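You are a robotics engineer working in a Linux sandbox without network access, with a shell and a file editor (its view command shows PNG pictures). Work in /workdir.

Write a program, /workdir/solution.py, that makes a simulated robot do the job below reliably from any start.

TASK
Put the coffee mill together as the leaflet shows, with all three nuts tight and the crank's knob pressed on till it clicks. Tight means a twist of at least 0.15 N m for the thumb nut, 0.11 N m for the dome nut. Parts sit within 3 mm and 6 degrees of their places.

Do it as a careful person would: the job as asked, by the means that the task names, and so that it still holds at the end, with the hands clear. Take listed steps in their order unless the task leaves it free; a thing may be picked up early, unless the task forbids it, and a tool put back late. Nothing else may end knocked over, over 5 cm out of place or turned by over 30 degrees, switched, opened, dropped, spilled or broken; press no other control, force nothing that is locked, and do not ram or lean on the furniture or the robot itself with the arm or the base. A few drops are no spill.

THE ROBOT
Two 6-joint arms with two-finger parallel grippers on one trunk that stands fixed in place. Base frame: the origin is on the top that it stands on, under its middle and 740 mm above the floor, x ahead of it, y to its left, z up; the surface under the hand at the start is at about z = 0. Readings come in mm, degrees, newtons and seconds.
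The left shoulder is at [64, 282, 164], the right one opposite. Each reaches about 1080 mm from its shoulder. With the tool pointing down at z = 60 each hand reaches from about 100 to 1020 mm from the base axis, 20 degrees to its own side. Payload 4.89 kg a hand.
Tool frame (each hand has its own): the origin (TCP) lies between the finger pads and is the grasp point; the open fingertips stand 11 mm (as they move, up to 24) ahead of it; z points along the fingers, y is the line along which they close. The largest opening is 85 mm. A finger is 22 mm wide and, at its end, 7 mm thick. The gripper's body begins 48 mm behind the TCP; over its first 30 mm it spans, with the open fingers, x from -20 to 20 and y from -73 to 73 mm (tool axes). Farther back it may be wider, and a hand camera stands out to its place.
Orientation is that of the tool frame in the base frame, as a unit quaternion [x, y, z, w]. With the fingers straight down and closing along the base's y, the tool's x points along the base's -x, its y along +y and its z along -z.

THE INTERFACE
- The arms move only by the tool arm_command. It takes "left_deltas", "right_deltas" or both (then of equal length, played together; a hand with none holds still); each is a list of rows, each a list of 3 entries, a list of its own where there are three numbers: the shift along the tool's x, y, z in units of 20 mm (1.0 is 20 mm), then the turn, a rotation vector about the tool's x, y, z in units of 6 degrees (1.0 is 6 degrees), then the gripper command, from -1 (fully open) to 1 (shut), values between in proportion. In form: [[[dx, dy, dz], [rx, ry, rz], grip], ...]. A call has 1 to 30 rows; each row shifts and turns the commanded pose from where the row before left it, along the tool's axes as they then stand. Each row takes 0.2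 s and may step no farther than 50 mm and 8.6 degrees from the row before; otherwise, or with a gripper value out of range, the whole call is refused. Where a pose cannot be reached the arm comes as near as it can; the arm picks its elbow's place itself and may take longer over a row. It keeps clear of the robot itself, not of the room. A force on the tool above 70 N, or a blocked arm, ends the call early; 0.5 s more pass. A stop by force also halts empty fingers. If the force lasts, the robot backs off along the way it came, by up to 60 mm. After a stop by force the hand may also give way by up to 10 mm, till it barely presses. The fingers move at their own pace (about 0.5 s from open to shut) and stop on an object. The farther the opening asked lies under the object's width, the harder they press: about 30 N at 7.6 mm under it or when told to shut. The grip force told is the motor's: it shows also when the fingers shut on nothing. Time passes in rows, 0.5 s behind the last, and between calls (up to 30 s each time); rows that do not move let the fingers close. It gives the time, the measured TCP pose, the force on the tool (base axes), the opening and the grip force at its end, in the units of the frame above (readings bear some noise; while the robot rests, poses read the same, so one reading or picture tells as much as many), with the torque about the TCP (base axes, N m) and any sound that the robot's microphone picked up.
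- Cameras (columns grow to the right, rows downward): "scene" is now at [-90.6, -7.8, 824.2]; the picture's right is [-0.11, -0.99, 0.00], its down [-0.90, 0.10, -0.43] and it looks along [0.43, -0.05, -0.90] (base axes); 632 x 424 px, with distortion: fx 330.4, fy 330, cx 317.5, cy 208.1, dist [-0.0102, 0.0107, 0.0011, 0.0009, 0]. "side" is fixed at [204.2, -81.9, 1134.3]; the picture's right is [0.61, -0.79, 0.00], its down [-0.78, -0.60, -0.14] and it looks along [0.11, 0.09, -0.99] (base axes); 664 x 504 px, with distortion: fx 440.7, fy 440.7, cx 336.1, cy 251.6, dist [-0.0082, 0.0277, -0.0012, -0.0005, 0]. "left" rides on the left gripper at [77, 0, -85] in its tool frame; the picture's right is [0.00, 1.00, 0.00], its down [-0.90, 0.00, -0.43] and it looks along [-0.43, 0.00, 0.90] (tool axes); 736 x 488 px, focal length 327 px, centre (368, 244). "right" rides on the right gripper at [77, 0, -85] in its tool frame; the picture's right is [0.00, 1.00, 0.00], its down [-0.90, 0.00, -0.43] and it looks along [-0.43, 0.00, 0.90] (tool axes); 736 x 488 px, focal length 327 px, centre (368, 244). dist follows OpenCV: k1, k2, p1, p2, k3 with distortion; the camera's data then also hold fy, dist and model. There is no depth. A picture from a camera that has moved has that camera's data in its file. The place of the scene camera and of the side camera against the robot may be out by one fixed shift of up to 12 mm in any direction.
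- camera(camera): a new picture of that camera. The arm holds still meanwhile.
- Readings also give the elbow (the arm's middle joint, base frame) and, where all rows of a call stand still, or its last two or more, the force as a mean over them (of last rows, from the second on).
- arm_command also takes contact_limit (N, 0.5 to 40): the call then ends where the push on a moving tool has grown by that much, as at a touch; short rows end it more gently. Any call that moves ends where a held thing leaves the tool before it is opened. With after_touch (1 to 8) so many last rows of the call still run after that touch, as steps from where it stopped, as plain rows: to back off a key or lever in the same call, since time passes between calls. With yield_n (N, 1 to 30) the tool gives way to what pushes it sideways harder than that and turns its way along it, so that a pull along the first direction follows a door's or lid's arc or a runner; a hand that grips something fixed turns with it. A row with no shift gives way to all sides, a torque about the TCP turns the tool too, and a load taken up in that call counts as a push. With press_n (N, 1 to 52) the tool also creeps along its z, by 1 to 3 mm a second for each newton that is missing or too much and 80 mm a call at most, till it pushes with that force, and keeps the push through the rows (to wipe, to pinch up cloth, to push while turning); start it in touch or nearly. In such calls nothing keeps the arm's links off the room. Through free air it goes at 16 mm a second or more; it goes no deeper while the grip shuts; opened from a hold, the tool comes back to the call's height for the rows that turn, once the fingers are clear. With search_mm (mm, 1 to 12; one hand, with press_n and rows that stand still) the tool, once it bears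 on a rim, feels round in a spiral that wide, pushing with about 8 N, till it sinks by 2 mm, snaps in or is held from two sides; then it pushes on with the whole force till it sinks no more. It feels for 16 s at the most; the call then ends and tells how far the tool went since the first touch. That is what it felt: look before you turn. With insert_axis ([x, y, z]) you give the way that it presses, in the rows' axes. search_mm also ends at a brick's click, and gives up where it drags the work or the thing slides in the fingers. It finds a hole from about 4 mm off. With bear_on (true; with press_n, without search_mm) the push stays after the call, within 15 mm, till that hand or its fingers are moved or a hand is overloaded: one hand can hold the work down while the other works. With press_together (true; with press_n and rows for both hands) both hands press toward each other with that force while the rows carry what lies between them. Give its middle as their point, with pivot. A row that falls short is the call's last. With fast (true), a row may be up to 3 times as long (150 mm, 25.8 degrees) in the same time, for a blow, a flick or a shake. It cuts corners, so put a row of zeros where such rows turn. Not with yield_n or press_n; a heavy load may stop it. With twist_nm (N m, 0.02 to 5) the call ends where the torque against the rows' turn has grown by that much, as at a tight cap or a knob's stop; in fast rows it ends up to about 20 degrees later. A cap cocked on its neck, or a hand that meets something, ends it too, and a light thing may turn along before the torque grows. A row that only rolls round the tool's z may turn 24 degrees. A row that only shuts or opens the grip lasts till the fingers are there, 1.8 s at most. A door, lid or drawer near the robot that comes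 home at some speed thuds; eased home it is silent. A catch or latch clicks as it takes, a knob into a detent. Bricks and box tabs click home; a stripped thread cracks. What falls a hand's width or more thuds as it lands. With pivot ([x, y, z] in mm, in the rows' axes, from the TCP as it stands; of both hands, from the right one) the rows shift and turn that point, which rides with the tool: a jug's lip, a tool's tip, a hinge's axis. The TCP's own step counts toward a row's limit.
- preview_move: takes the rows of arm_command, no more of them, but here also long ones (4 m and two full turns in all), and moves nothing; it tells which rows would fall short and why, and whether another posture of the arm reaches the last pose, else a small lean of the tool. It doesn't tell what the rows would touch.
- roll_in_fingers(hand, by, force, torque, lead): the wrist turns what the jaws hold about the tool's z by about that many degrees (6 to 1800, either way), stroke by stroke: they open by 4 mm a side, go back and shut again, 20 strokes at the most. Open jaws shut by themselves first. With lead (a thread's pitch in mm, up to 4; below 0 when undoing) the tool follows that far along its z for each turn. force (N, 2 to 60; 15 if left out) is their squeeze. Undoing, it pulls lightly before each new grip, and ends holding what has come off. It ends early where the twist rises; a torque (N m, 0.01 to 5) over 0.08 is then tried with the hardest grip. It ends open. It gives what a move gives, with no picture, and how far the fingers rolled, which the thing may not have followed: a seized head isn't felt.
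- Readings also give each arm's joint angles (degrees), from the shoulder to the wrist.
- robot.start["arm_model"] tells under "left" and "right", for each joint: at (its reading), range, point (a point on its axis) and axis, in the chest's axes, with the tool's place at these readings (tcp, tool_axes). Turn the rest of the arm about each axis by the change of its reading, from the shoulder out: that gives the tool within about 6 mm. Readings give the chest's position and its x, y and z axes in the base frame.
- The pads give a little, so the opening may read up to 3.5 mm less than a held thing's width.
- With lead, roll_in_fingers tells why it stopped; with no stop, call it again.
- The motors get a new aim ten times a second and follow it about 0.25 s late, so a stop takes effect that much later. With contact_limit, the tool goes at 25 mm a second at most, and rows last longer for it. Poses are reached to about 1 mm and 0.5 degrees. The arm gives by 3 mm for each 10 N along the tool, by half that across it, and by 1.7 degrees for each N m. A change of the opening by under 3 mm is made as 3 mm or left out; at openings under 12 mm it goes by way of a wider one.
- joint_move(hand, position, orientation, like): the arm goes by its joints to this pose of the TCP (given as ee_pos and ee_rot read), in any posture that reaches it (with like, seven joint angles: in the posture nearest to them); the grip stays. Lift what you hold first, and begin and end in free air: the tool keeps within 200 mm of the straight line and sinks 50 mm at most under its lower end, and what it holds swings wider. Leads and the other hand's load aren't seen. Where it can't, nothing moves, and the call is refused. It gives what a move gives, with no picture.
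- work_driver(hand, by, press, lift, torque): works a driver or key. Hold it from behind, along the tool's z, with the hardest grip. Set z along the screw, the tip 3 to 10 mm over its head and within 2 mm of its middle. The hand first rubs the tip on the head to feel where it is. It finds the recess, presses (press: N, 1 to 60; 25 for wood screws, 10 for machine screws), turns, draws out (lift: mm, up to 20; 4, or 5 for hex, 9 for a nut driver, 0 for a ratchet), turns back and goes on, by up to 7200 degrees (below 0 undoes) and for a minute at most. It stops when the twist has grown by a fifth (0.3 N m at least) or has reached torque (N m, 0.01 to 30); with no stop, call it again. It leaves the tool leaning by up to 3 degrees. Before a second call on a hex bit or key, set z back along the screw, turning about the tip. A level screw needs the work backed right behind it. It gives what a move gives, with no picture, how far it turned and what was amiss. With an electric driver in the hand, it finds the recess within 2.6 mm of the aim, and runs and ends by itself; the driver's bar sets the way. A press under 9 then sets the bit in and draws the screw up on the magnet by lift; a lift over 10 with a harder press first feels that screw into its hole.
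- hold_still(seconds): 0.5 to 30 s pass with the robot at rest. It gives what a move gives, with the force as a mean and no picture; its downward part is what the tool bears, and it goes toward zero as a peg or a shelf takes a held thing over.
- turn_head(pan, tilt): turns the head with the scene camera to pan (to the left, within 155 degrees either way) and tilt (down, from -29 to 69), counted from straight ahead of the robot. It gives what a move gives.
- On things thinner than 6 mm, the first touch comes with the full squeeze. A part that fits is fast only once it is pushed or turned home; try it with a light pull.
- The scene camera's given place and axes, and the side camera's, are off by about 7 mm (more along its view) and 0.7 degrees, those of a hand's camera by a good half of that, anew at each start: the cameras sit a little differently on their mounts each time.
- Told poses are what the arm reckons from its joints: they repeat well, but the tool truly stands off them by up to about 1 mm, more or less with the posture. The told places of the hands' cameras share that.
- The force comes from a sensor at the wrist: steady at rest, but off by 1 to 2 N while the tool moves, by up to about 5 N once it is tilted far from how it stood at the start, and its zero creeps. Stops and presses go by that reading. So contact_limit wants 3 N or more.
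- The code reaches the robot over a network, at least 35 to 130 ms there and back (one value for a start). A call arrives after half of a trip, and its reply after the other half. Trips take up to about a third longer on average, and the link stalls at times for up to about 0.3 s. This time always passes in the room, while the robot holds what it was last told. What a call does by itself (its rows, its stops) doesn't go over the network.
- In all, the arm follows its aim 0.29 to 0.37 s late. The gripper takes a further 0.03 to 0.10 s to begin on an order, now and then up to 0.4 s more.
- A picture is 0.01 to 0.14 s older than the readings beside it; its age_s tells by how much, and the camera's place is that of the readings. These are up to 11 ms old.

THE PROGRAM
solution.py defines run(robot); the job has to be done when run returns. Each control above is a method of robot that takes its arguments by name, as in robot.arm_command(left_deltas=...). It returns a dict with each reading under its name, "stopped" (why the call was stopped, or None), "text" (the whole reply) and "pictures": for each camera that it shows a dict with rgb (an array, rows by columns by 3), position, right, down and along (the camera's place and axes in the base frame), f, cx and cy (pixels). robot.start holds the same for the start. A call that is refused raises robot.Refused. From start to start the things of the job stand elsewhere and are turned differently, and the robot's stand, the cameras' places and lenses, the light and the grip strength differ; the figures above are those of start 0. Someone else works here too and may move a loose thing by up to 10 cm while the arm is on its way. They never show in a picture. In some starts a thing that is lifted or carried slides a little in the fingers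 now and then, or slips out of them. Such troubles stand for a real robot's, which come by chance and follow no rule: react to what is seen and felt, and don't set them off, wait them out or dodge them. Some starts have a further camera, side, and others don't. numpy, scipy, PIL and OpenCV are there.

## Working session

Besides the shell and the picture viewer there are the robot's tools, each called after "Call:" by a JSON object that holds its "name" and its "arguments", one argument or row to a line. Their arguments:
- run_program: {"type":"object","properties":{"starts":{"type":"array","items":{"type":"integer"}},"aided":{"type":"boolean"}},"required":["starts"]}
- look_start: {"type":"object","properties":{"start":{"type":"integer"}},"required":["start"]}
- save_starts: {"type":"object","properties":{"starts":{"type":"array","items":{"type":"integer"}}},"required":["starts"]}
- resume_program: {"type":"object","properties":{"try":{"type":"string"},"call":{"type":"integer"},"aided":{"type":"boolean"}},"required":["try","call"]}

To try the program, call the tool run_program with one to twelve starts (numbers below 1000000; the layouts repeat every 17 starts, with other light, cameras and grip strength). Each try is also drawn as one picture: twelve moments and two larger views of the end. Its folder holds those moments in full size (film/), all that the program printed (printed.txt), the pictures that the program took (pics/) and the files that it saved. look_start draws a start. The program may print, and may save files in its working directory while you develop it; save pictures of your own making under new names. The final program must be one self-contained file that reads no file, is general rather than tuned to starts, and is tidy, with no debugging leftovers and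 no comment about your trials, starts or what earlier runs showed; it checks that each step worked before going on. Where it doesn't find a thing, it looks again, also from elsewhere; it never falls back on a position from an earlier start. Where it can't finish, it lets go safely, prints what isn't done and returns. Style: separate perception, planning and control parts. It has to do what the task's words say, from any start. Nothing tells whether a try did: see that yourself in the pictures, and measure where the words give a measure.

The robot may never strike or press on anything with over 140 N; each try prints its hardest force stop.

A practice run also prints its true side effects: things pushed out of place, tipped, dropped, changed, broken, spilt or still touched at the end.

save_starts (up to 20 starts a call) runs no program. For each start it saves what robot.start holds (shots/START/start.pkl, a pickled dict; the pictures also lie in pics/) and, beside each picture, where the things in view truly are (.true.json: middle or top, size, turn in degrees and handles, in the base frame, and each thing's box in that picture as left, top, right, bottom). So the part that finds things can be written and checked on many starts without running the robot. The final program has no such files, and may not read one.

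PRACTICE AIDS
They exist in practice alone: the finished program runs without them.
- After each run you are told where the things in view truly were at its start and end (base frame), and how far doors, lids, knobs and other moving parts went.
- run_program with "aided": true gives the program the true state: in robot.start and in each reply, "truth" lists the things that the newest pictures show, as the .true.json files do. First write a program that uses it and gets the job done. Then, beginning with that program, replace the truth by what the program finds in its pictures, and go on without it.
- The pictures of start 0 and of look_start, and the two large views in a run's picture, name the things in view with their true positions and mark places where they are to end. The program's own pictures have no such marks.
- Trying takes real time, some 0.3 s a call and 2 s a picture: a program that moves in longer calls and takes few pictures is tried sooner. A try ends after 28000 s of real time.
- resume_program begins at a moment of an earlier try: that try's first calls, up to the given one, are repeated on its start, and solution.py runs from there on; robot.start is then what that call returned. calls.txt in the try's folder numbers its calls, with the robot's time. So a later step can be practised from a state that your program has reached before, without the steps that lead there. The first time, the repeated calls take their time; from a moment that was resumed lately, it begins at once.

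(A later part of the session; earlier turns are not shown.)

```bash
cd /workdir && cat src/70_job.py
```

```text
class Seat(typing.NamedTuple):
    """Where a part goes: its poses in the frame of its `base`, the grasps for it and the heights to look from.

    On its way the part may `drift` that far in the fingers.  Seated, it is drawn to one side of its play by the
    shift `bias`.  Let go, it may stand `proud` of its seat until it is pressed home, or `sag` until it is clamped.
    After so many `tries` it is put aside and all is measured anew.
    """
    poses: list
    grasps: list
    looks: tuple = ()
    base: Kind = CASE
    drift: float = 8.0
    bias: tuple = ()
    proud: float = 0.0
    sag: np.ndarray = np.eye(4)
    tries: int = 3


def spun(pose, angles=range(0, 360, 15)):
    return [pose @ turn("z", angle) for angle in angles]


SEATS = {
    DRAWER: Seat([shift(0, -19, 15)], [Grasp(wall.turned(), -20, 0, 2) for wall in DRAWER.pinches[:2]]),
    SHAFT: Seat(spun(shift(z=62)), [Grasp(SHAFT.pinches[0])], (34,)),
    RING: Seat(spun(shift(z=79.5), (0, 180)), [Grasp(RING.pinches[0], -21, 0, -9)], (112, 20)),
    HOPPER: Seat(spun(shift(z=86.5), (-20, 0, 20, 160, 180, 200)), [Grasp(pinch) for pinch in HOPPER.pinches[:2]],
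                 (106, 26)),
    # The crank's weight tilts the shaft as far as the bridge lets it, so the bridge is drawn the other way.
    BRIDGE: Seat(spun(shift(z=130), (0, 180)), [Grasp(BRIDGE.pinches[0])], (64, 24), bias=(0, -3, 0)),
    THUMB_NUT: Seat(spun(shift(55, 0, 139)), [Grasp(THUMB_NUT.pinches[0])], (28, 16), drift=3.0),
    BUSH: Seat(spun(shift(z=139)), [Grasp(BUSH.pinches[0])], (54,)),
    WHEEL: Seat(spun(shift(z=148)), [Grasp(WHEEL.pinches[0])], (45,)),
    CRANK: Seat([flat_pose(0, 0, 90, 158)], [Grasp(CRANK.pinches[0]), Grasp(CRANK.pinches[0].turned())], (36, 25),
                sag=shift(z=0.5) @ turn("y", 6.5), tries=1),
    DOME_NUT: Seat(spun(shift(z=170)), [Grasp(DOME_NUT.pinches[0])], (26, 15), drift=3.0),
    KNOB: Seat(spun(shift(85, 0, 10)), [Grasp(KNOB.pinches[0])], (34, 23), CRANK, proud=2.5),
}
PITCH = 1.0
# In this order, the first nut's turning drags the bridge toward its bias, not away from it.
STUDS = [SEATS[THUMB_NUT]._replace(poses=spun(shift(x, 0, 139))) for x in (-55, 55)]
CRANK_HOLDS = [Grasp(Pinch((85, 0, 1), 20, 9, 180 + swing, slack=22, cost=abs(swing) / 60), lean, 2, 6)
               for swing in (0, 14, -14) for lean in (58, 66)]
CRANK_TURNS = [Grasp(CRANK.pinches[1]), Grasp(CRANK.pinches[1].turned())]


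def drawer_lane(case_pose):
    """Where the drawer is held before the case, and the shifts that the hand makes from there."""
    steps = [(0, 82, 0), (44, -15, 50), (-44, -15, 50), (44, 55, 0), (-44, 55, 0)]
    return [(case_pose @ shift(0, -138, 16), 0.0)], [case_pose[:3, :3] @ step for step in steps]


class Assembly(Scout):
    """The leaflet's steps."""

    def spot_mill(self, pictures, within=4, without=()):
        """Measures where the mill stands and, once the crank is on, which way that points."""
        case, crank = self.one(CASE), self.one(CRANK)
        if not any(self.spot(case, pictures, span, without) for span in (within, 14)):
            raise Lost(case, "is no longer in its place")
        if crank.holder is case:
            group = self.group(crank)
            match = Match([(part.kind.solid, part.pose) for part in group], case.pose, pictures, self.scenery(group))
            spread = (0.3, 0.3, 1.0, 0, 0, 2)
            known = copy.copy(match).refine(spread).rate()
            match.scan(0, 0, 0, 0, 0, np.arange(-180, 180, 1.5)).refine(spread).rate()
            match = match if match.support > known.support + 0.12 else known
            crank.local = turn("z", yaw_of(inverse(case.pose) @ match.frame)) @ crank.local

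    def inspect(self):
        """Measures the mill from above."""
        place = self.one(CASE).pose[:2, 3]
        arm = self.go_to_any([(tool_pose((*place, 250), yaw, lean), abs(lean) / 10)
                              for yaw in range(0, 360, 15) for lean in (0, 20, -20, 40)])
        if arm is None:
            raise NoWay("no hand can get over the mill")
        self.spot_mill([arm.look()], 8)

    # -- case and drawer ------------------------------------------------------

    def choose_stand(self):
        """A pose for the case at which the mill can be built, and the parts that have to make way first."""
        case = self.one(CASE)
        loose = [thing for thing in self.things if thing is not case]
        movable = functools.cache(lambda thing: self.errand(thing, loose).within_reach())
        for pose, in_the_way in itertools.islice(stands(case, loose, self.room(self.things)), 600):
            room = self.room(in_the_way + [case, self.one(DRAWER)])
            reaches = self.reaches(room)
            works = [Stop(kind, [(pose @ place, 0.0) for place in SEATS[kind].poses[::3]], room, reaches)
                     .holds(SEATS[kind].grasps[0]) for kind in (RING, THUMB_NUT, KNOB)]
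            if any(sum(min(hold[0] for hold in holds) < 1.5 for holds in work.values()) < 2 for work in works):
                continue
            places, way = drawer_lane(pose)
            lane = Stop(DRAWER, places, room, reaches, way)
            if not any(hold[0] < 1.5 for grasp in SEATS[DRAWER].grasps
                       for holds in lane.holds(grasp).values() for hold in holds):
                continue
            mill = [Thing(CASE, pose)] + [Thing(kind, pose @ SEATS[kind].poses[0]) for kind in (HOPPER, CRANK)]
            in_the_way += [thing for thing in loose if thing not in in_the_way
                           and np.linalg.norm(thing.pose[:2, 3] - pose[:2, 3]) < 190
                           and not self.errand(thing, self.things, mill).within_reach()]
            if all(map(movable, in_the_way)) and (np.allclose(pose, case.footing) or self.case_move(pose, in_the_way)):
                return pose, in_the_way
        raise StepFailed("there is no place for the case with room for the drawer before it")

    def case_move(self, pose, without=()):
        errand = self.errand(self.one(CASE), without)
        return cheapest_transfer(errand.here, errand.stop([(pose, 0.0)]), CASE.grasps[:12])

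    def place_case(self):
        """Stands the case where both hands reach it, with a free lane before its opening."""
        case = self.one(CASE)
        pose, in_the_way = self.choose_stand()
        self.reserved = [Thing(CASE, pose), Thing(DRAWER, pose @ shift(y=-138))]
        for thing in in_the_way:
            self.move_aside(thing)
        if not np.allclose(pose, case.footing):
            plan = self.case_move(pose)
            if plan is None:
                raise StepFailed("no hand can move the case")
            self.carry(case, plan)
            self.inspect()

    def fit_drawer(self):
        """Slides the drawer most of the way in by its side wall, then pushes it home by its knob."""
        case, drawer = self.one(CASE), self.one(DRAWER)
        if drawer.holder is not case:
            self.find_opening()
            self.place_case()
            self.slide_drawer(case, drawer, SEATS[DRAWER])
        if not self.close_drawer():
            raise Lost(drawer, "is not in the case")
        self.reserved = []

    def slide_drawer(self, case, drawer, seat):
        plan = self.stage(drawer, seat.grasps, *drawer_lane(case.pose))
        self.take(drawer, plan)
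        arm = plan.arm

        def at(y, z):
            return case.pose @ shift(0, y, z) @ inverse(drawer.local)

        self.travel(arm, at(-140, 22))
        for lift in (16, 17, 15):
            picture = arm.look()
            self.gauge_carried(arm, picture)
            self.spot_mill([picture])
            arm.feel(at(-140, lift), at(-135, lift))
            arm.feel(at(-132, lift), at(-58, lift), force=7.0)
            if (inverse(case.pose) @ drawer.pose)[1, 3] > -80:
                self.release(arm, case, case.pose @ shift(0, (inverse(case.pose) @ drawer.pose)[1, 3], 15))
                arm.move(shift(*case.pose[:3, :3] @ (0, -12, 40)) @ arm.aim)
                return
            arm.move(at(-140, lift), at(-140, 22))
            self.check_hold(arm)
        raise StepFailed("the drawer does not go into its opening")

    def gauge_drawer(self, drawer, picture):
        """Measures how far the drawer stands out of the case; None if it is not seen there."""
        self.spot_mill([picture], 6, [drawer])
        home = drawer.holder.pose @ SEATS[DRAWER].poses[0]
        match = Match([(DRAWER.solid, home)], home, [picture], self.scenery([drawer]))
        if match.scan(0, np.arange(-60, 3.1, 1.0), 0, 0, 0, 0).refine((0.5, 2, 0.5, 0, 0, 0.5)).rate().support < 0.35:
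            return None
        out = -(inverse(home) @ match.pose)[1, 3]
        drawer.hand_to(drawer.holder, home @ shift(y=-out))
        return out

    def close_drawer(self):
        """Pushes on the drawer's knob till a look shows that it is home; tells whether it was seen in the case."""
        case, drawer = self.one(CASE), self.one(DRAWER)

        def way(yaw, lean):
            back, start, end = (case.pose @ tool_pose((0, y, 32), yaw, lean) @ shift(z=-Gripper.tip(0))
                                for y in (-145, drawer.local[1, 3] - 87, -90.5))
            return raised(back, 70), start, end

        room = self.room([drawer])
        reaches, stances = self.reaches(room), [(-90, -28), (-90, -18), (90, 30), (90, 10)]
        costs = [rank + min(room.crowding(way(*stance), 0).max(), 10) for rank, stance in enumerate(stances)]
        pushes = [(reaches[arm].effort(way(*stance))[0] + arm.parked + cost, arm, stance)
                  for arm in self.arms for cost, stance in zip(costs, stances)]
        _, arm, stance = min(pushes, key=lambda push: push[0])
        self.travel(arm, way(*stance)[0], 0)
        for allowed in (1.0, 1.5, 2.0):
            out = self.gauge_drawer(drawer, arm.look())
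            if out is None or out < allowed:
                return out is not None
            above, start, end = way(*stance)
            if not arm.feel(raised(start, 50), start, force=8.0):
                raise StepFailed("the fingers met something before the drawer")
            for _ in range(3):
                if arm.feel(end, force=10.0, step=3.0) or np.linalg.norm(arm.pose[:3, 3] - end[:3, 3]) < 5:
                    break
            arm.move(shift(*case.pose[:3, 1] * -14) @ arm.aim, above)
            drawer.local = SEATS[DRAWER].poses[0]
        raise StepFailed("the drawer does not go home")

    def check_drawer(self):
        """Closes the drawer again if it has slid out while the mill was worked on."""
        if not self.close_drawer():
            raise StepFailed("the drawer is not to be seen in the case")

    # -- parts that are set on from above -------------------------------------

    def bring(self, thing, seat, costs=None):
        """Fetches the part and holds it over its seat; returns the arm and the chosen pose on the seat."""
        base = self.one(seat.base)
        places = [(base.pose @ pose, cost) for pose, cost in zip(seat.poses, costs or itertools.repeat(0.0))]
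        plan = self.stage(thing, seat.grasps, places, [(0, 0, seat.looks[0])])
        self.take(thing, plan)
        self.travel(plan.arm, raised(plan.goal, seat.looks[0]) @ inverse(thing.local))
        return plan.arm, inverse(base.pose) @ plan.goal

    def over(self, arm, seat, place, height):
        """The tool pose that holds the part at a height over its seat."""
        return raised(self.one(seat.base).pose @ place, height) @ inverse(self.load(arm).local)

    def standoff(self, arm, seat, place):
        """How far the held part is above its seat."""
        self.check_hold(arm)
        return (inverse(self.one(seat.base).pose @ place) @ self.load(arm).pose)[2, 3]

    def measure(self, arm, seat, pictures=()):
        """Measures the held part and the mill; a part that has slid too far has to be taken anew."""
        load, picture = self.load(arm), arm.look()
        drift = self.gauge_carried(arm, picture)
        self.spot_mill([*pictures, picture])
        if drift > seat.drift:
            load.slides += 1
            raise StepFailed(f"the {load.kind.name} has slid in the fingers")
        return picture

    def lower(self, arm, seat, place, pictures=()):
        """Lowers the part, correcting at each height to look from, till it meets something; returns its standoff."""
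        for upper, under in zip(seat.looks, seat.looks[1:] + (-6,)):
            self.measure(arm, seat, pictures)
            if not arm.feel(self.over(arm, seat, place, upper - 2), self.over(arm, seat, place, under), force=4.0):
                break
        return self.standoff(arm, seat, place)

    def leave(self, arm, thing, seat, place):
        """Lets go of a part that sits on the mill, and checks in a picture that it stays."""
        thing.holder, thing.local = self.one(seat.base), place @ seat.sag
        if seat.bias:
            arm.move(shift(*thing.holder.pose[:3, :3] @ seat.bias) @ arm.aim)
        arm.jaws(arm.grasp.opening)
        arm.move(raised(arm.aim, 60))
        picture = arm.look()
        self.spot_mill([picture])
        match = Match([(thing.kind.solid, thing.pose)], thing.pose, [picture], self.scenery([thing]))
        if match.scan(*[np.arange(-2, 2.1, 1.0)] * 2, 0, 0, 0, 0).rate().support < 0.15 and match.share > 0.2:
            raise Lost(thing, "has not stayed in its place")

    def fit(self, kind, seat=None, costs=None):
        """Sets a part on its seat; where it hangs up, feels round for the way down, and else tries anew."""
        thing, seat = self.one(kind), seat or SEATS[kind]
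        if thing.holder is not None:
            return
        arm, place = self.bring(thing, seat, costs)
        for attempt in range(seat.tries):
            gap = self.lower(arm, seat, place)
            if gap > 2.5 + seat.proud:
                arm.press(10, search_mm=2 + attempt)
                self.measure(arm, seat)
                gap = self.standoff(arm, seat, place)
            if -8 < gap < 2.5 + seat.proud + attempt / 2:
                return self.leave(arm, thing, seat, place)
            arm.move(raised(arm.aim, max(0, seat.looks[0] - gap)))
        raise StepFailed(f"the {kind.name} comes to rest {abs(gap):.0f} mm off its seat")

    def fit_crank(self):
        """Sets the crank on the shaft's square, pointing sideways so that a hand can hold it later."""
        case, seat = self.one(CASE), SEATS[CRANK]
        if self.one(CRANK).holder is case:
            return
        pictures = self.look_round(min(self.arms, key=lambda arm: arm.parked), (*case.pose[:2, 3], 190))
        self.spot_mill(pictures)
        angle = square_angle(case.pose @ SEATS[SHAFT].poses[0], pictures, self.scenery())
        poses = spun(seat.poses[0], angle + np.arange(0, 360, 90))
        costs = [0.0 if self.crank_holds(case.pose @ pose) else 3.0 for pose in poses]
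        self.fit(CRANK, seat._replace(poses=poses), costs)

    def level_crank(self, swing=0.0):
        """The pose of the fitted crank if it is lifted level and swung on by some degrees."""
        return self.one(CASE).pose @ flat_pose(0, 0, yaw_of(self.one(CRANK).local) + swing, SEATS[CRANK].poses[0][2, 3])

    def crank_holds(self, pose):
        """The ways, best first, as (cost, arm, grasp), to hold the crank while the other hand turns the dome nut."""
        room, found = self.room(self.group(self.one(CASE))), []
        reaches = self.reaches(room)
        for arm, grasp in itertools.product(self.arms, CRANK_HOLDS):
            turner = self.other(arm).kinematics
            joints = turner.solve(tool_pose((*pose[:2, 3], 205), 90 * turner.side))
            if joints is not None and room.crowding([pose @ grasp.tool], grasp.opening)[0] < np.inf:
                sweep = np.vstack([turner.links(np.r_[joints[:5], spin]) for spin in range(-160, 161, 20)])
                tool = pose @ grasp.tool
                cost = max(Reach(arm.kinematics, sweep, room).effort([tool])[0],
                           reaches[arm].effort([tool, raised(tool, 50)])[0])
                found.append((cost + grasp.cost - CRANK_HOLDS[0].cost, arm, grasp))
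        return sorted((hold for hold in found if hold[0] < 2.8), key=lambda hold: hold[0])

    def turn_crank(self, angle):
        """Turns the crank by its arm till it points along `angle` in the case's frame."""
        crank = self.one(CRANK)

        def swings():
            left = wrap(angle - yaw_of(crank.local))
            return np.linspace(0, left, 2 + int(abs(left) / 7))

        for allowed in (0.7, 0.7, 1.0, 1.2, 1.5, 2.0):
            if abs(swings()[-1]) < allowed:
                return
            reaches = self.reaches(self.room())
            arcs = [(arm, grasp, *reaches[arm].stretch([self.level_crank(swing) @ grasp.tool for swing in swings()]))
                    for arm in self.arms for grasp in CRANK_TURNS]
            arm, grasp, count, _ = max(arcs, key=lambda arc: arc[2] - (arc[3] + 0.5 * arc[0].parked) / 10)
            if count < 2:
                break
            self.travel(arm, raised(crank.pose @ grasp.tool, 55), grasp.opening)
            self.spot_mill([arm.look()])
            self.grip(arm, crank, grasp, crank.pose @ grasp.tool, 50)
            hold, steps = inverse(crank.pose) @ arm.aim, swings()[:count]
            arm.play([self.level_crank(swing) @ hold for swing in steps])
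            crank.local = turn("z", steps[-1]) @ crank.local
            arm.jaws(grasp.opening)
            arm.move(raised(arm.aim, 70))
            self.spot_mill([arm.look()])
        raise StepFailed("the crank does not come to point as the leaflet shows")

    # -- nuts and knob --------------------------------------------------------

    def start_nut(self, arm, nut, seat, place):
        """Sets the held nut on its stud and turns it under a light push till a light pull shows that it has caught."""
        free = arm.weigh()
        for attempt in range(3):
            first = self.measure(arm, seat)
            swing = -Arm.STROKE / 2 - arm.wound
            arm.spin(swing, 0)
            place = place @ turn("z", -swing)
            gap = self.lower(arm, seat, place, [first])
            if attempt:
                arm.press(6, search_mm=2)
            axis = flat_pose(*nut.pose[:2, 3])
            arm.press(4, [axis @ turn("z", -part) @ inverse(axis) @ arm.aim for part in np.linspace(0, Arm.STROKE, 40)])
            self.check_hold(arm)
            place, seated = place @ turn("z", -Arm.STROKE), arm.pose
            for lift in (4, 7, max(12.0, seat.looks[0] - gap)):
                arm.play(between(arm.aim, raised(seated, lift), 4.1))
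                if arm.weigh() > free + 1.4:
                    arm.play(between(arm.aim, seated, 4.1) + [seated])
                    return nut.hand_to(self.one(CASE))
        raise StepFailed(f"the {nut.kind.name} does not catch on its thread")

    def return_to_nut(self, arm, nut, seat):
        """Brings the open fingers round a nut that has caught on its stud."""
        def at():
            return flat_pose(*nut.pose[:2, 3], 90 * arm.kinematics.side, nut.pose[2, 3]) @ seat.grasps[0].tool

        self.travel(arm, raised(at(), 40), seat.grasps[0].opening, alone=False)
        self.spot_mill([arm.look()])
        arm.feel(raised(at(), 35), at(), force=8.0)

    def tighten(self, arm, nut, seat, torque):
        """Runs down a nut that the fingers are at, in long strokes while it turns freely, and tightens it."""
        grasp = arm.grasp = seat.grasps[0]

        def centred():
            return nut.pose @ turn("z", tool_yaw(arm.aim) - tool_yaw(nut.pose)) @ grasp.tool

        nut.local, stalls = flat_pose(*nut.local[:2, 3], z=nut.local[2, 3]), 0
        while stalls < 2 and nut.local[2, 3] > seat.poses[0][2, 3] + 1.0:
            arm.spin(-Arm.STROKE / 2 - arm.wound, grasp.width + 10, centred())
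            stalls += not arm.spin(Arm.STROKE, 0, twist_nm=0.09)
            if arm.gap < grasp.width - 6:
                raise Lost(nut, "has come off its stud")
            nut.local[2, 3] -= PITCH * (arm.wound + Arm.STROKE / 2) / 360
        arm.spin(-75 - arm.wound, grasp.width + 10, centred())
        for _ in range(4):
            arm.roll(1800, force=15, torque=torque, lead=PITCH)
            if "torque asked" in arm.text:
                nut.local = seat.poses[0]
                arm.jaws(grasp.opening)
                arm.move(raised(arm.aim, 60))
                return
        raise StepFailed(f"the {nut.kind.name} does not come tight")

    def fit_thumb_nut(self, seat):
        stud = self.one(CASE).pose @ seat.poses[0]
        nuts = [(np.linalg.norm((stud - thing.pose)[:2, 3]), thing) for thing in self.things if thing.kind is THUMB_NUT]
        _, nut = min((pair for pair in nuts if pair[1].holder is None or pair[0] < 20), key=lambda pair: pair[0])
        if nut.holder is None:
            arm, place = self.bring(nut, seat)
            self.start_nut(arm, nut, seat, place)
        else:
            arm = min(self.arms, key=lambda arm: arm.parked)
            self.return_to_nut(arm, nut, seat)
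        self.tighten(arm, nut, seat, 0.22)

    def fit_dome_nut(self):
        """One hand keeps the crank from turning, loosely so that it can rise level; the other screws the nut on."""
        case, crank, nut, seat = self.one(CASE), self.one(CRANK), self.one(DOME_NUT), SEATS[DOME_NUT]
        if not self.crank_holds(self.level_crank()):
            swings = (swing for swing in sorted(range(-180, 180, 15), key=abs)
                      if all(self.crank_holds(self.level_crank(swing + play)) for play in (-4, 4)))
            self.turn_crank(yaw_of(crank.local) + next(swings, 0))
        holds = self.crank_holds(self.level_crank())
        if not holds:
            raise StepFailed("no hand can hold the crank")
        _, holder, grasp = holds[0]
        arm, plan = self.other(holder), None
        if nut.holder is None:
            holding = holder.kinematics.links(holder.kinematics.solve(self.level_crank() @ grasp.tool))
            plan = self.stage(nut, seat.grasps, [(case.pose @ pose, 0.0) for pose in seat.poses],
                              [(0, 0, seat.looks[0])], {arm: Reach(arm.kinematics, holding, self.room([nut]))})
        self.travel(holder, raised(self.level_crank() @ grasp.tool, 45), grasp.opening)
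        self.spot_mill([holder.look()])
        self.grip(holder, crank, grasp, self.level_crank() @ grasp.tool, 40)
        holder.jaws(grasp.width + 3.5)
        if plan is None:
            self.return_to_nut(arm, nut, seat)
        else:
            place = flat_pose(0, 0, yaw_of(plan.goal) - yaw_of(case.pose)) @ seat.poses[0]
            self.take(nut, plan, alone=False)
            self.travel(arm, self.over(arm, seat, place, seat.looks[0]), alone=False)
            self.start_nut(arm, nut, seat, place)
        self.tighten(arm, nut, seat, 0.17)
        crank.hand_to(case, self.level_crank())
        holder.jaws(grasp.opening)
        self.travel(arm, arm.parking, alone=False)
        self.inspect()

    def fit_knob(self):
        """Sets the knob on the crank's pin and presses on its top with shut fingers, ever harder, till it clicks."""
        knob = self.one(KNOB)
        if knob.holder is None:
            for arm in self.arms:
                arm.sounds = []
            self.fit(KNOB)
        if any(arm.heard("snap", "click") for arm in self.arms):
            return

        def over_top(height, yaw):
            return tool_pose(apply(knob.pose, (0, 0, KNOB.solid.high[2] + Gripper.tip(0) + height)), yaw)

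        arm = self.go_to_any([(over_top(25, yaw), 0.0) for yaw in range(0, 360, 15)], 0)
        if arm is None:
            raise StepFailed("no hand can get over the knob")
        self.spot_mill([arm.look()])
        if arm.feel(over_top(20, tool_yaw(arm.aim)), over_top(-10, tool_yaw(arm.aim)), force=4.0):
            raise Lost(knob, "is not on the crank's pin")
        for force in (14, 24, 34, 44, 52, 52):
            arm.press(force, [arm.aim] * 5)
            if arm.heard("snap", "click"):
                break
        arm.move(raised(arm.aim, 50))
        if not arm.heard("snap", "click"):
            raise StepFailed("the knob does not click")
        self.spot_mill([arm.look()])

    # -- the whole job --------------------------------------------------------

    def steps(self):
        """The job as (name, action) pairs, in the leaflet's order."""
        def setting(*kinds):
            return [(f"fit the {kind.name}", functools.partial(self.fit, kind)) for kind in kinds]

        aligning = functools.partial(self.turn_crank, yaw_of(SEATS[CRANK].poses[0]))
        return [("find the parts", self.explore), ("put in the drawer", self.fit_drawer),
                *setting(SHAFT, RING, HOPPER, BRIDGE),
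                ("tighten the first thumb nut", functools.partial(self.fit_thumb_nut, STUDS[0])),
                ("tighten the second thumb nut", functools.partial(self.fit_thumb_nut, STUDS[1])),
                *setting(BUSH, WHEEL), ("fit the crank", self.fit_crank), ("tighten the dome nut", self.fit_dome_nut),
                ("turn the crank as the leaflet shows", aligning), ("press on the knob", self.fit_knob),
                ("check the crank's direction", aligning), ("check that the drawer is shut", self.check_drawer)]

    def persist(self, action, tries=10):
        """Runs a step till it works out, with a recovery after each failure; gives up after three collisions."""
        for attempt in range(tries):
            try:
                if attempt:
                    self.recover()
                action()
                return self.choose_parking()
            except StepFailed as trouble:
                if attempt == tries - 1 or self.bumps > 2:
                    raise
                print(f"Trying again: {trouble}.")

    def withdraw(self):
        """Opens fingers that are shut on a fitted part; if both hands are at work, parks them, the upper first."""
        for arm in self.arms:
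            if not self.load(arm) and arm.opening < arm.gap - 2:
                arm.jaws(arm.gap + 14)
        if not any(arm.parked for arm in self.arms):
            arm = min(self.arms, key=lambda arm: arm.aim[2, 2])
            self.travel(arm, arm.parking, alone=False)

    def recover(self):
        """Finds what has gone astray, measures the mill anew and empties the hands."""
        self.withdraw()
        if len(self.things) == len(KINDS):
            for thing in self.things:
                if thing.astray:
                    self.find_again(thing)
            with contextlib.suppress(NoWay):
                self.inspect()
            for arm in filter(self.load, self.arms):
                self.put_away(arm)

    def let_go(self):
        """Empties and parks both hands, as far as that can be done."""
        with contextlib.suppress(StepFailed):
            self.withdraw()
        for arm in sorted(self.arms, key=lambda arm: arm.parked):
            with contextlib.suppress(StepFailed):
                if self.load(arm):
                    self.put_away(arm)
            with contextlib.suppress(StepFailed):
                if self.load(arm):
                    arm.feel(raised(arm.aim, -arm.aim[2, 3]), force=4.0)
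                    self.release(arm)
                if not arm.parked:
                    self.travel(arm, arm.parking, alone=False)


def run(robot):
    assembly = Assembly(robot)
    steps = assembly.steps()
    try:
        while steps:
            assembly.persist(steps[0][1])
            steps.pop(0)
        print("The coffee mill is put together.")
    except Exception as trouble:
        print(f"Stopped: {trouble}. Not done: " + "; ".join(name for name, _ in steps) + ".")
    assembly.let_go()
```

```bash
cd /workdir && cat src/50_arm.py src/60_hands.py
```

```text
# =============================================================================
# Control
# =============================================================================


class Arm:
    """One arm: sends its commands and keeps track of where it was told to be."""
    STROKE = 312.0

    def __init__(self, robot, hand):
        self.robot, self.hand = robot, hand
        self.kinematics, self.mount = Kinematics(robot.start, hand), Mount()
        self.berths = [tool_pose((420, -y * self.kinematics.side, 380)) for y in range(320, 461, 35)]
        self.parking, self.sounds = self.berths[0], []
        self.read(robot.start)
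        self.aim, self.opening = self.pose, 85.0
        self.grasp, self.taken, self.imprint = None, None, None

    def read(self, reply):
        reading = {key[len(self.hand) + 1:]: value for key, value in reply.items() if key.startswith(self.hand)}
        self.pose = shift(*reading["ee_pos"])
        self.pose[:3, :3] = Rotation.from_quat(reading["ee_rot"]).as_matrix()
        self.force = np.array(reading["contact_force"])
        self.gap, self.joints = reading["finger_gap"], np.delete(reading["joint angles"], 2)
        self.stopped, self.text = reply.get("stopped"), reply.get("text", "")
        self.sounds += [line for line in self.text.splitlines() if line.startswith("heard")]

    @property
    def parked(self):
        return np.linalg.norm(self.aim[:3, 3] - self.parking[:3, 3]) < 10

    @property
    def wound(self):
        """How far the wrist is rolled from its middle, in the sense that tightens a nut."""
        return self.kinematics.side * self.joints[5]

    def heard(self, *words):
        return any(word in sound for word in words for sound in self.sounds)

    def send(self, control, **arguments):
        try:
            self.read(getattr(self.robot, control)(**arguments))
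        except self.robot.Refused as refusal:
            self.aim = self.pose
            raise StepFailed(f"the robot refused a command: {refusal}") from refusal

    def play(self, poses, **options):
        """Runs the tool through these poses; tells whether it got to the last."""
        for first in range(0, len(poses), 30):
            rows = []
            for pose in poses[first:first + 30]:
                step, self.aim = untwist(inverse(self.aim) @ pose).round(6), pose
                rows.append([list(step[:3] / 20), list(step[3:] / 6), float(1 - self.opening / 42.5)])
            self.send("arm_command", **{self.hand + "_deltas": rows}, **options)
            if not (self.stopped or options or self.on_aim(1 + np.abs(rows[-1][:2]).max())):
                self.send("hold_still", seconds=0.7)
            if self.stopped or not self.on_aim(1 + np.abs(rows[-1][:2]).max()):
                self.aim = self.pose
                return False
        return True

    def on_aim(self, slack):
        miss = untwist(inverse(self.aim) @ self.pose)
        return np.linalg.norm(miss[:3]) < 3.5 * slack and np.linalg.norm(miss[3:]) < 2.5 * slack

    def move(self, *poses):
        stops = [self.aim, *poses]
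        return self.play([pose for a, b in zip(stops, stops[1:]) for pose in between(a, b)] + stops[-1:])

    def feel(self, *poses, force=5.0, step=5.0):
        """Moves slowly through the poses and stops at a touch; tells whether it got to the last.

        The tool rests a little off its aim; the same offset is taken out of the new aims.
        """
        lag = np.clip(self.aim[:3, 3] - self.pose[:3, 3], -1.2, 1.2)
        stops = [self.aim] + [shift(*lag) @ pose for pose in poses]
        return self.play([pose for a, b in zip(stops, stops[1:]) for pose in between(a, b, step)], contact_limit=force)

    def press(self, force, poses=None, **options):
        """Pushes straight down, standing still otherwise or going through the poses."""
        axis = [float(value) for value in -self.aim[2, :3]]
        self.play(poses or [self.aim] * 3, press_n=force, insert_axis=axis, **options)
        self.aim = self.pose

    def weigh(self):
        """The downward pull on the tool at rest."""
        self.send("hold_still", seconds=1.0)
        return -self.force[2]

    def jaws(self, opening):
        self.opening = float(np.clip(opening, 0, 85))
        self.play([self.aim])

    def spin(self, degrees, opening, first=None, **options):
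        """Sets the jaws, goes to the pose `first` if one is given, and rolls the wrist."""
        self.opening, start = opening, self.aim if first is None else first
        angles = np.linspace(0, degrees, 2 + int(abs(degrees) / 23.9))
        return self.play([self.aim] + [start @ turn("z", angle) for angle in angles], **options)

    def roll(self, degrees, **options):
        self.send("roll_in_fingers", hand=self.hand, by=degrees, **options)
        self.aim, self.opening = self.pose, float(np.clip(self.gap, 0, 85))

    def look(self):
        picture = Picture(self.robot.camera(camera=self.hand)["pictures"][self.hand], self.mount, self.gap)
        self.pose = picture.tool
        return picture


class NoWay(StepFailed):
    """An arm has no clear way to a pose, and has not moved."""


class Lost(StepFailed):
    """A part is not where it was thought to be; it is marked as astray."""

    def __init__(self, thing, why):
        super().__init__(f"the {thing.kind.name} {why}")
        thing.lose()


class Workshop:
    """Both arms and what is known of the table; moves, takes and sets down parts."""

    def __init__(self, robot):
        self.robot, self.arms = robot, [Arm(robot, hand) for hand in HANDS]
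        self.things, self.reserved, self.shunned, self.bumps = [], [], [], 0
        self.fixed, self.depth = Room.round_robot(TALL), 610.0

    def one(self, kind):
        return next(thing for thing in self.things if thing.kind is kind)

    def other(self, arm):
        return self.arms[arm is self.arms[0]]

    def load(self, arm):
        return next((thing for thing in self.things if thing.holder is arm), None)

    def group(self, thing):
        """The thing and all that is fitted to it."""
        return [thing] + [part for fitted in self.things if fitted.holder is thing for part in self.group(fitted)]

    def scenery(self, without=()):
        return [(thing.kind.solid, thing.pose) for thing in self.things if thing not in without]

    def room(self, without=(), extra=()):
        standing = [thing for thing in self.things if thing not in without and thing.holder not in self.arms]
        return Room(self.fixed, standing + list(extra), self.depth, self.shunned)

    def reaches(self, room):
        """For each arm, what it can reach while the other is parked."""
        parked = {arm: arm.kinematics.links(arm.kinematics.solve(arm.parking)) for arm in self.arms}
        return {arm: Reach(arm.kinematics, parked[self.other(arm)], room) for arm in self.arms}

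    # -- moving ---------------------------------------------------------------

    def travel(self, arm, pose, opening=None, alone=True):
        """Takes the tool to `pose` over everything on the table; if `alone`, the other arm is parked first."""
        other, load = self.other(arm), self.load(arm)
        if alone and not other.parked:
            self.travel(other, other.parking, alone=False)
        gaps = np.linspace(arm.gap, arm.gap if opening is None else opening, 3).round()
        skin, bulk = np.vstack([Gripper.skin(gap)[::2] for gap in set(gaps)]), np.zeros((0, 3))
        if load:
            bulk = apply(load.local, load.kind.solid.skin[::len(load.kind.solid.skin) // 300])
        reach = Reach(arm.kinematics, other.kinematics.links(other.joints), self.room())
        for _ in range(2):
            legs = reach.route(arm.aim, pose, skin, bulk)
            if legs is None:
                raise NoWay(f"the {arm.hand} arm has no clear way to {pose[:3, 3].round()}")
            arrived = True
            if opening is not None and abs(opening - arm.opening) > 1:
                if legs[0][-1][2, 3] > arm.aim[2, 3] + 2:
                    arrived = arm.play(legs.pop(0))
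                arm.opening = opening if arrived else arm.opening
            arrived = arrived and arm.play([stop for leg in legs for stop in leg + leg[-1:]] + [pose])
            self.check_hold(arm)
            if arrived:
                return
            if arm.stopped:
                self.bumps += 1
                loose = [thing for thing in self.things if thing.holder is None]
                if loose:
                    nearest = min(loose, key=lambda thing: np.linalg.norm((thing.pose - arm.pose)[:2, 3]))
                    raise Lost(nearest, f"may have been in the {arm.hand} arm's way")
                break
        raise StepFailed(f"the {arm.hand} arm stopped on its way: {arm.stopped or 'it fell short'}")

    def go_to_any(self, options, opening=None):
        """Takes the handiest arm to the best of the (pose, cost) options; returns that arm, None if none can."""
        reaches, found = self.reaches(self.room()), []
        for arm, (pose, cost) in itertools.product(self.arms, options):
            strain, joints = reaches[arm].effort([pose])
            if strain < np.inf and reaches[arm].passable([joints], Gripper.skin(85)[::2]):
                busy = arm.parked + 5 * bool(self.load(arm))
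                found.append((cost + strain + busy + np.abs(joints - arm.joints).max() / 200, arm, pose))
        for _, arm, pose in sorted(found, key=lambda option: option[0])[:8]:
            with contextlib.suppress(NoWay):
                self.travel(arm, pose, None if self.load(arm) else opening)
                return arm
        return None

    def choose_parking(self):
        """Lets each arm wait as far out as its shoulder can swing without meeting a part."""
        for arm, reach in self.reaches(self.room()).items():
            arm.parking = arm.berths[max(0, reach.stretch(arm.berths)[0] - 1)]

    def check_hold(self, arm):
        load = self.load(arm)
        if load and arm.gap < max(arm.grasp.width - 6, 0.25 * arm.grasp.width):
            raise Lost(load, "slipped out of the fingers")

    # -- measuring ------------------------------------------------------------

    def spot(self, thing, pictures, within=8.0, without=()):
        """Measures a thing that stands on the table, with what is fitted to it; tells whether it was seen."""
        group = [part for part in self.group(thing) if part not in without]
        members = [(part.kind.solid, part.pose) for part in group]
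        turns = thing.kind.shows_turn(thing.pose)
        span = np.arange(-within, within + 0.1, 1.0)
        match = Match(members, thing.footing, pictures, self.scenery(group))
        match.scan(span, span, 0, 0, 0, np.linspace(-0.8, 0.8, 7) * within if turns else 0)
        match.refine((2, 2, 0.3 if thing.kind is CASE else 0.1, 0, 0, 2 * turns)).rate()
        seen = match.support > 0.35 and match.share > 0.1
        if seen:
            thing.local = match.pose
        return seen

    def confirm(self, thing, picture):
        """Makes sure from close by that a part lies as it was thought to."""
        if not self.spot(thing, [picture], 12):
            raise Lost(thing, "is no longer in its place")
        if thing.kind in (DRAWER, CRANK):
            others = self.scenery([thing])
            support = Match([(thing.kind.solid, thing.pose)], thing.pose, [picture], others).rate().support
            turned = end_for_end(thing.kind, thing.pose, [picture], others)
            if turned.support > support + 0.08:
                thing.local = turned.pose
                raise StepFailed(f"the {thing.kind.name} lies the other way round")

    def examine(self, thing):
        """Looks at a part that may have tumbled from close by and from two sides, to see how it lies."""
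        place, pictures, others = apply(thing.pose, thing.kind.solid.middle)[:2], [], self.scenery([thing])

        def view(away, yaw, lean):
            pose = tool_pose((*place, 10), yaw, lean) @ shift(z=-away)
            blocked = hidden(apply(thing.pose, thing.kind.solid.skin[::90]), (pose @ Gripper.CAMERA)[:3, 3], others)
            same = sum(max(0.0, 1 - abs(wrap(yaw - tool_yaw(picture.tool))) / 120) for picture in pictures)
            return pose, away / 40 + abs(lean) / 15 + 3 * same + 8 * blocked.mean()

        for _ in range(2 * (len(thing.kind.rests) > 1)):
            arm = self.go_to_any([view(away, yaw, lean) for away in (65, 100, 150) for yaw in range(0, 360, 20)
                                  for lean in (0, 25)], 85)
            pictures += [arm.look()] if arm else []
        if pictures:
            trust = 0.0 if thing.fallen or len(thing.misses) > 1 else 0.1
            match = likeliest_lie(thing.kind, thing.pose, pictures, others, trust)
            if match.support > 0.3:
                thing.local = match.pose

    def in_fingers(self, arm, picture, shape):
        """A match for the held part that moves along the pads, along their closing line and upward."""
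        frame = shift(*apply(arm.pose, arm.grasp.middle)) @ turn("z", tool_yaw(arm.pose))
        return Match([(shape, self.load(arm).pose)], frame, [picture])

    def gauge_gripped(self, arm):
        """Measures where the fingers have taken a part that still stands."""
        load, picture = self.load(arm), arm.look()
        match = self.in_fingers(arm, picture, load.kind.solid).scan(np.arange(-4, 4.1, 0.5), 0, 0, 0, 0, 0, blur=1.0)
        match.refine((1, 0.3, 0, 0, 0, 0.5 * bool(load.kind.period)), (3, 2, 2, 1.5)).rate()
        if match.support > 0.3:
            load.hand_to(arm, match.pose)
        arm.taken, arm.imprint = load.local, Imprint(picture, load.kind.solid, load.pose)

    def gauge_carried(self, arm, picture):
        """Measures the held part anew; returns how far it has slid or swung since it was taken, in mm or degrees.

        Reflections can feign a move, so a shiny part, and one that has seemed to slide before, need more proof.
        """
        load, near = self.load(arm), np.arange(-3, 3.1, 0.5)
        spin, doubt = 0.3 * bool(load.kind.period), 0.14 * (1 + load.kind.shiny) + 0.06 * load.slides
        firm, shifted, slid = (self.in_fingers(arm, picture, arm.imprint) for _ in range(3))
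        firm.refine((0.15, 0.2, 0.15, 0, 0.1, spin), (2, 2, 1.5, 1.5))
        shifted.scan(near, 0, near, 0, (-3, 0, 3), 0, blur=1.0).refine((1, 0.2, 1, 0.3, 1.5, spin), (3, 2, 2, 1.5))
        slid.scan(0, 0, np.arange(-12, 2.1, 0.5), 0, np.arange(-14, 14.1, 2.0), 0, blur=1.0)
        slid.refine((0.2, 0.2, 1.5, 0.3, 1.5, spin), (3, 2, 2, 1.5))
        match = max((firm, shifted, slid), key=lambda match: match.rate().support - doubt * (match is not firm))
        if match.support > 0.3:
            load.hand_to(arm, match.pose)
        grip = shift(*arm.grasp.middle)
        drift = untwist(inverse(grip) @ load.local @ inverse(arm.taken) @ grip)
        return max(np.linalg.norm(drift[:3]), np.linalg.norm(drift[3:]))

    # -- taking and setting down ----------------------------------------------

    def grip(self, arm, thing, grasp, tool, height):
        """Comes down from `height` over the pose `tool` and shuts the fingers on the thing there."""
        if not arm.feel(raised(tool, height), tool, force=8.0) and not arm.stopped:
            self.shunned += [tool, tool]  # It is the arm that is hindered, not the hand: no use to try that again.
        why = "is not free: the fingers do not get down to it"
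        if arm.pose[2, 3] < tool[2, 3] + 2.5:
            arm.jaws(0)
            arm.grasp, why = grasp, f"is not as it seemed: the fingers closed to {arm.gap:.1f} mm on it"
            if max(grasp.width - 4, 0.25 * grasp.width) < arm.gap < grasp.width + 2:
                return
            arm.jaws(grasp.opening)
        arm.move(raised(tool, height))
        raise Lost(thing, why) if thing.holder is None else StepFailed(f"the {thing.kind.name} {why}")

    def take(self, thing, plan, alone=True):
        """Grips the thing as planned, after a last look at it."""
        arm, grasp = plan.arm, plan.grasp
        thing.local = plan.source
        tool = thing.pose @ grasp.tool
        top = apply(thing.pose, thing.kind.solid.skin)[:, 2].max()
        height = np.clip(top + 45 - tool[2, 3], 40, 80)
        try:
            self.travel(arm, raised(tool, height), grasp.opening, alone)
            self.confirm(thing, arm.look())
            tool = thing.pose @ grasp.tool
            self.grip(arm, thing, grasp, tool, height)
        except StepFailed:
            self.shunned.append(tool)
            raise
        off = apply(inverse(arm.pose), tool[:3, 3])
        thing.holder, thing.local = arm, shift(off[0], 0, off[2]) @ inverse(grasp.tool)
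        self.gauge_gripped(arm)

    def release(self, arm, holder=None, pose=None):
        self.load(arm).hand_to(holder, pose)
        arm.jaws(arm.grasp.opening)

    def set_down(self, arm, goal):
        """Stands what the arm holds on the table."""
        thing = self.load(arm)
        self.travel(arm, raised(goal, 25) @ inverse(thing.local))
        self.gauge_carried(arm, arm.look())
        arm.feel(raised(goal, 12) @ inverse(thing.local), raised(goal, -5) @ inverse(thing.local),
                 force=8.0 if thing.kind is CASE else 4.0)
        self.check_hold(arm)
        if thing.pose[2, 3] - goal[2, 3] > 10:
            self.reserved.append(Thing(thing.kind, goal))
            raise StepFailed(f"the {thing.kind.name} came down on something")
        self.release(arm, None, goal)

    def carry(self, thing, plan):
        self.take(thing, plan)
        self.set_down(plan.arm, plan.goal)
        if min(plan.source[2, 2], plan.goal[2, 2]) < 0.95:
            self.examine(thing)

    def put_away(self, arm):
        """Sets what the arm holds on a free spot."""
        thing = self.load(arm)
        errand = self.errand(thing)
        for rest in thing.kind.rests:
            holds = errand.stop(itertools.islice(errand.free_spots(rest), 60)).holds(arm.grasp).get(arm, [])
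            for _, _, goal in sorted(holds, key=lambda hold: hold[0])[:8]:
                with contextlib.suppress(NoWay):
                    return self.set_down(arm, goal)
        raise StepFailed(f"there is no free spot for the {thing.kind.name}")

    # -- fetching -------------------------------------------------------------

    def errand(self, thing, without=(), extra=()):
        """Planning for one part, as if the things in `without` were gone and those in `extra` were there."""
        room = self.room([thing, *without], extra)
        spare = self.room([thing, *without], [*extra, *self.reserved])
        return Errand(thing, room, spare, self.reaches(room), self.one(CASE).pose[:2, 3])

    def nudge(self, thing):
        """Pushes a part along the table, if there is a way, to where it has more room."""
        plan = self.errand(thing).shove()
        if plan is not None:
            arm, start, end = plan
            self.travel(arm, raised(start, 70), 0)
            self.confirm(thing, arm.look())
            if arm.feel(raised(start, 60), start, force=6.0):
                arm.feel(end, force=8.0)
            arm.move(raised(arm.aim, 70))

    def make_room(self, thing):
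        """Moves away a neighbour that keeps the hands from the thing; as a last resort, pushes the thing clear."""
        loose = [part for part in self.things if part.holder is None and part is not thing and part.kind is not CASE]
        loose.sort(key=lambda part: np.linalg.norm(part.pose[:2, 3] - thing.pose[:2, 3]))
        for count in range(1, 4):
            if self.errand(thing, loose[:count]).within_reach():
                for part in reversed(loose[:count]):
                    plan = self.errand(part).aside()
                    if plan is not None:
                        return self.carry(part, plan)
        if any(np.linalg.norm(miss - thing.pose[:2, 3]) < 15 for miss in thing.misses):
            self.nudge(thing)
        raise Lost(thing, "lies where no hand can get at it")

    def move_aside(self, thing):
        for _ in range(4):
            plan = self.errand(thing).aside()
            if plan is not None:
                return self.carry(thing, plan)
            self.make_room(thing)
        raise StepFailed(f"there is no free spot for the {thing.kind.name}")

    def stage(self, thing, grasps, places, way, reaches=None):
        """Plans to bring the thing to one of the places at the mill; first moves it to a handier spot if need be.

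        If `reaches` are given, they hold for that last transfer.
        """
        for attempt in range(8):
            errand = self.errand(thing)
            room = self.room([thing] + self.group(self.one(CASE)))
            target = Stop(thing.kind, places, room, reaches or errand.reaches, way)
            if not any(target.holds(grasp) for grasp in grasps):
                break
            plan = errand.onward(thing.pose, target, grasps) if thing.upright else None
            relay = errand.relay(target, grasps) if plan is None or plan.cost - plan.grasp.cost > 5 + attempt else None
            if relay is not None:
                self.carry(thing, relay)
            elif plan is not None:
                return plan
            elif errand.within_reach():
                self.move_aside(thing)
            else:
                self.make_room(thing)
        raise StepFailed(f"no hand can bring the {thing.kind.name} to its place")
```

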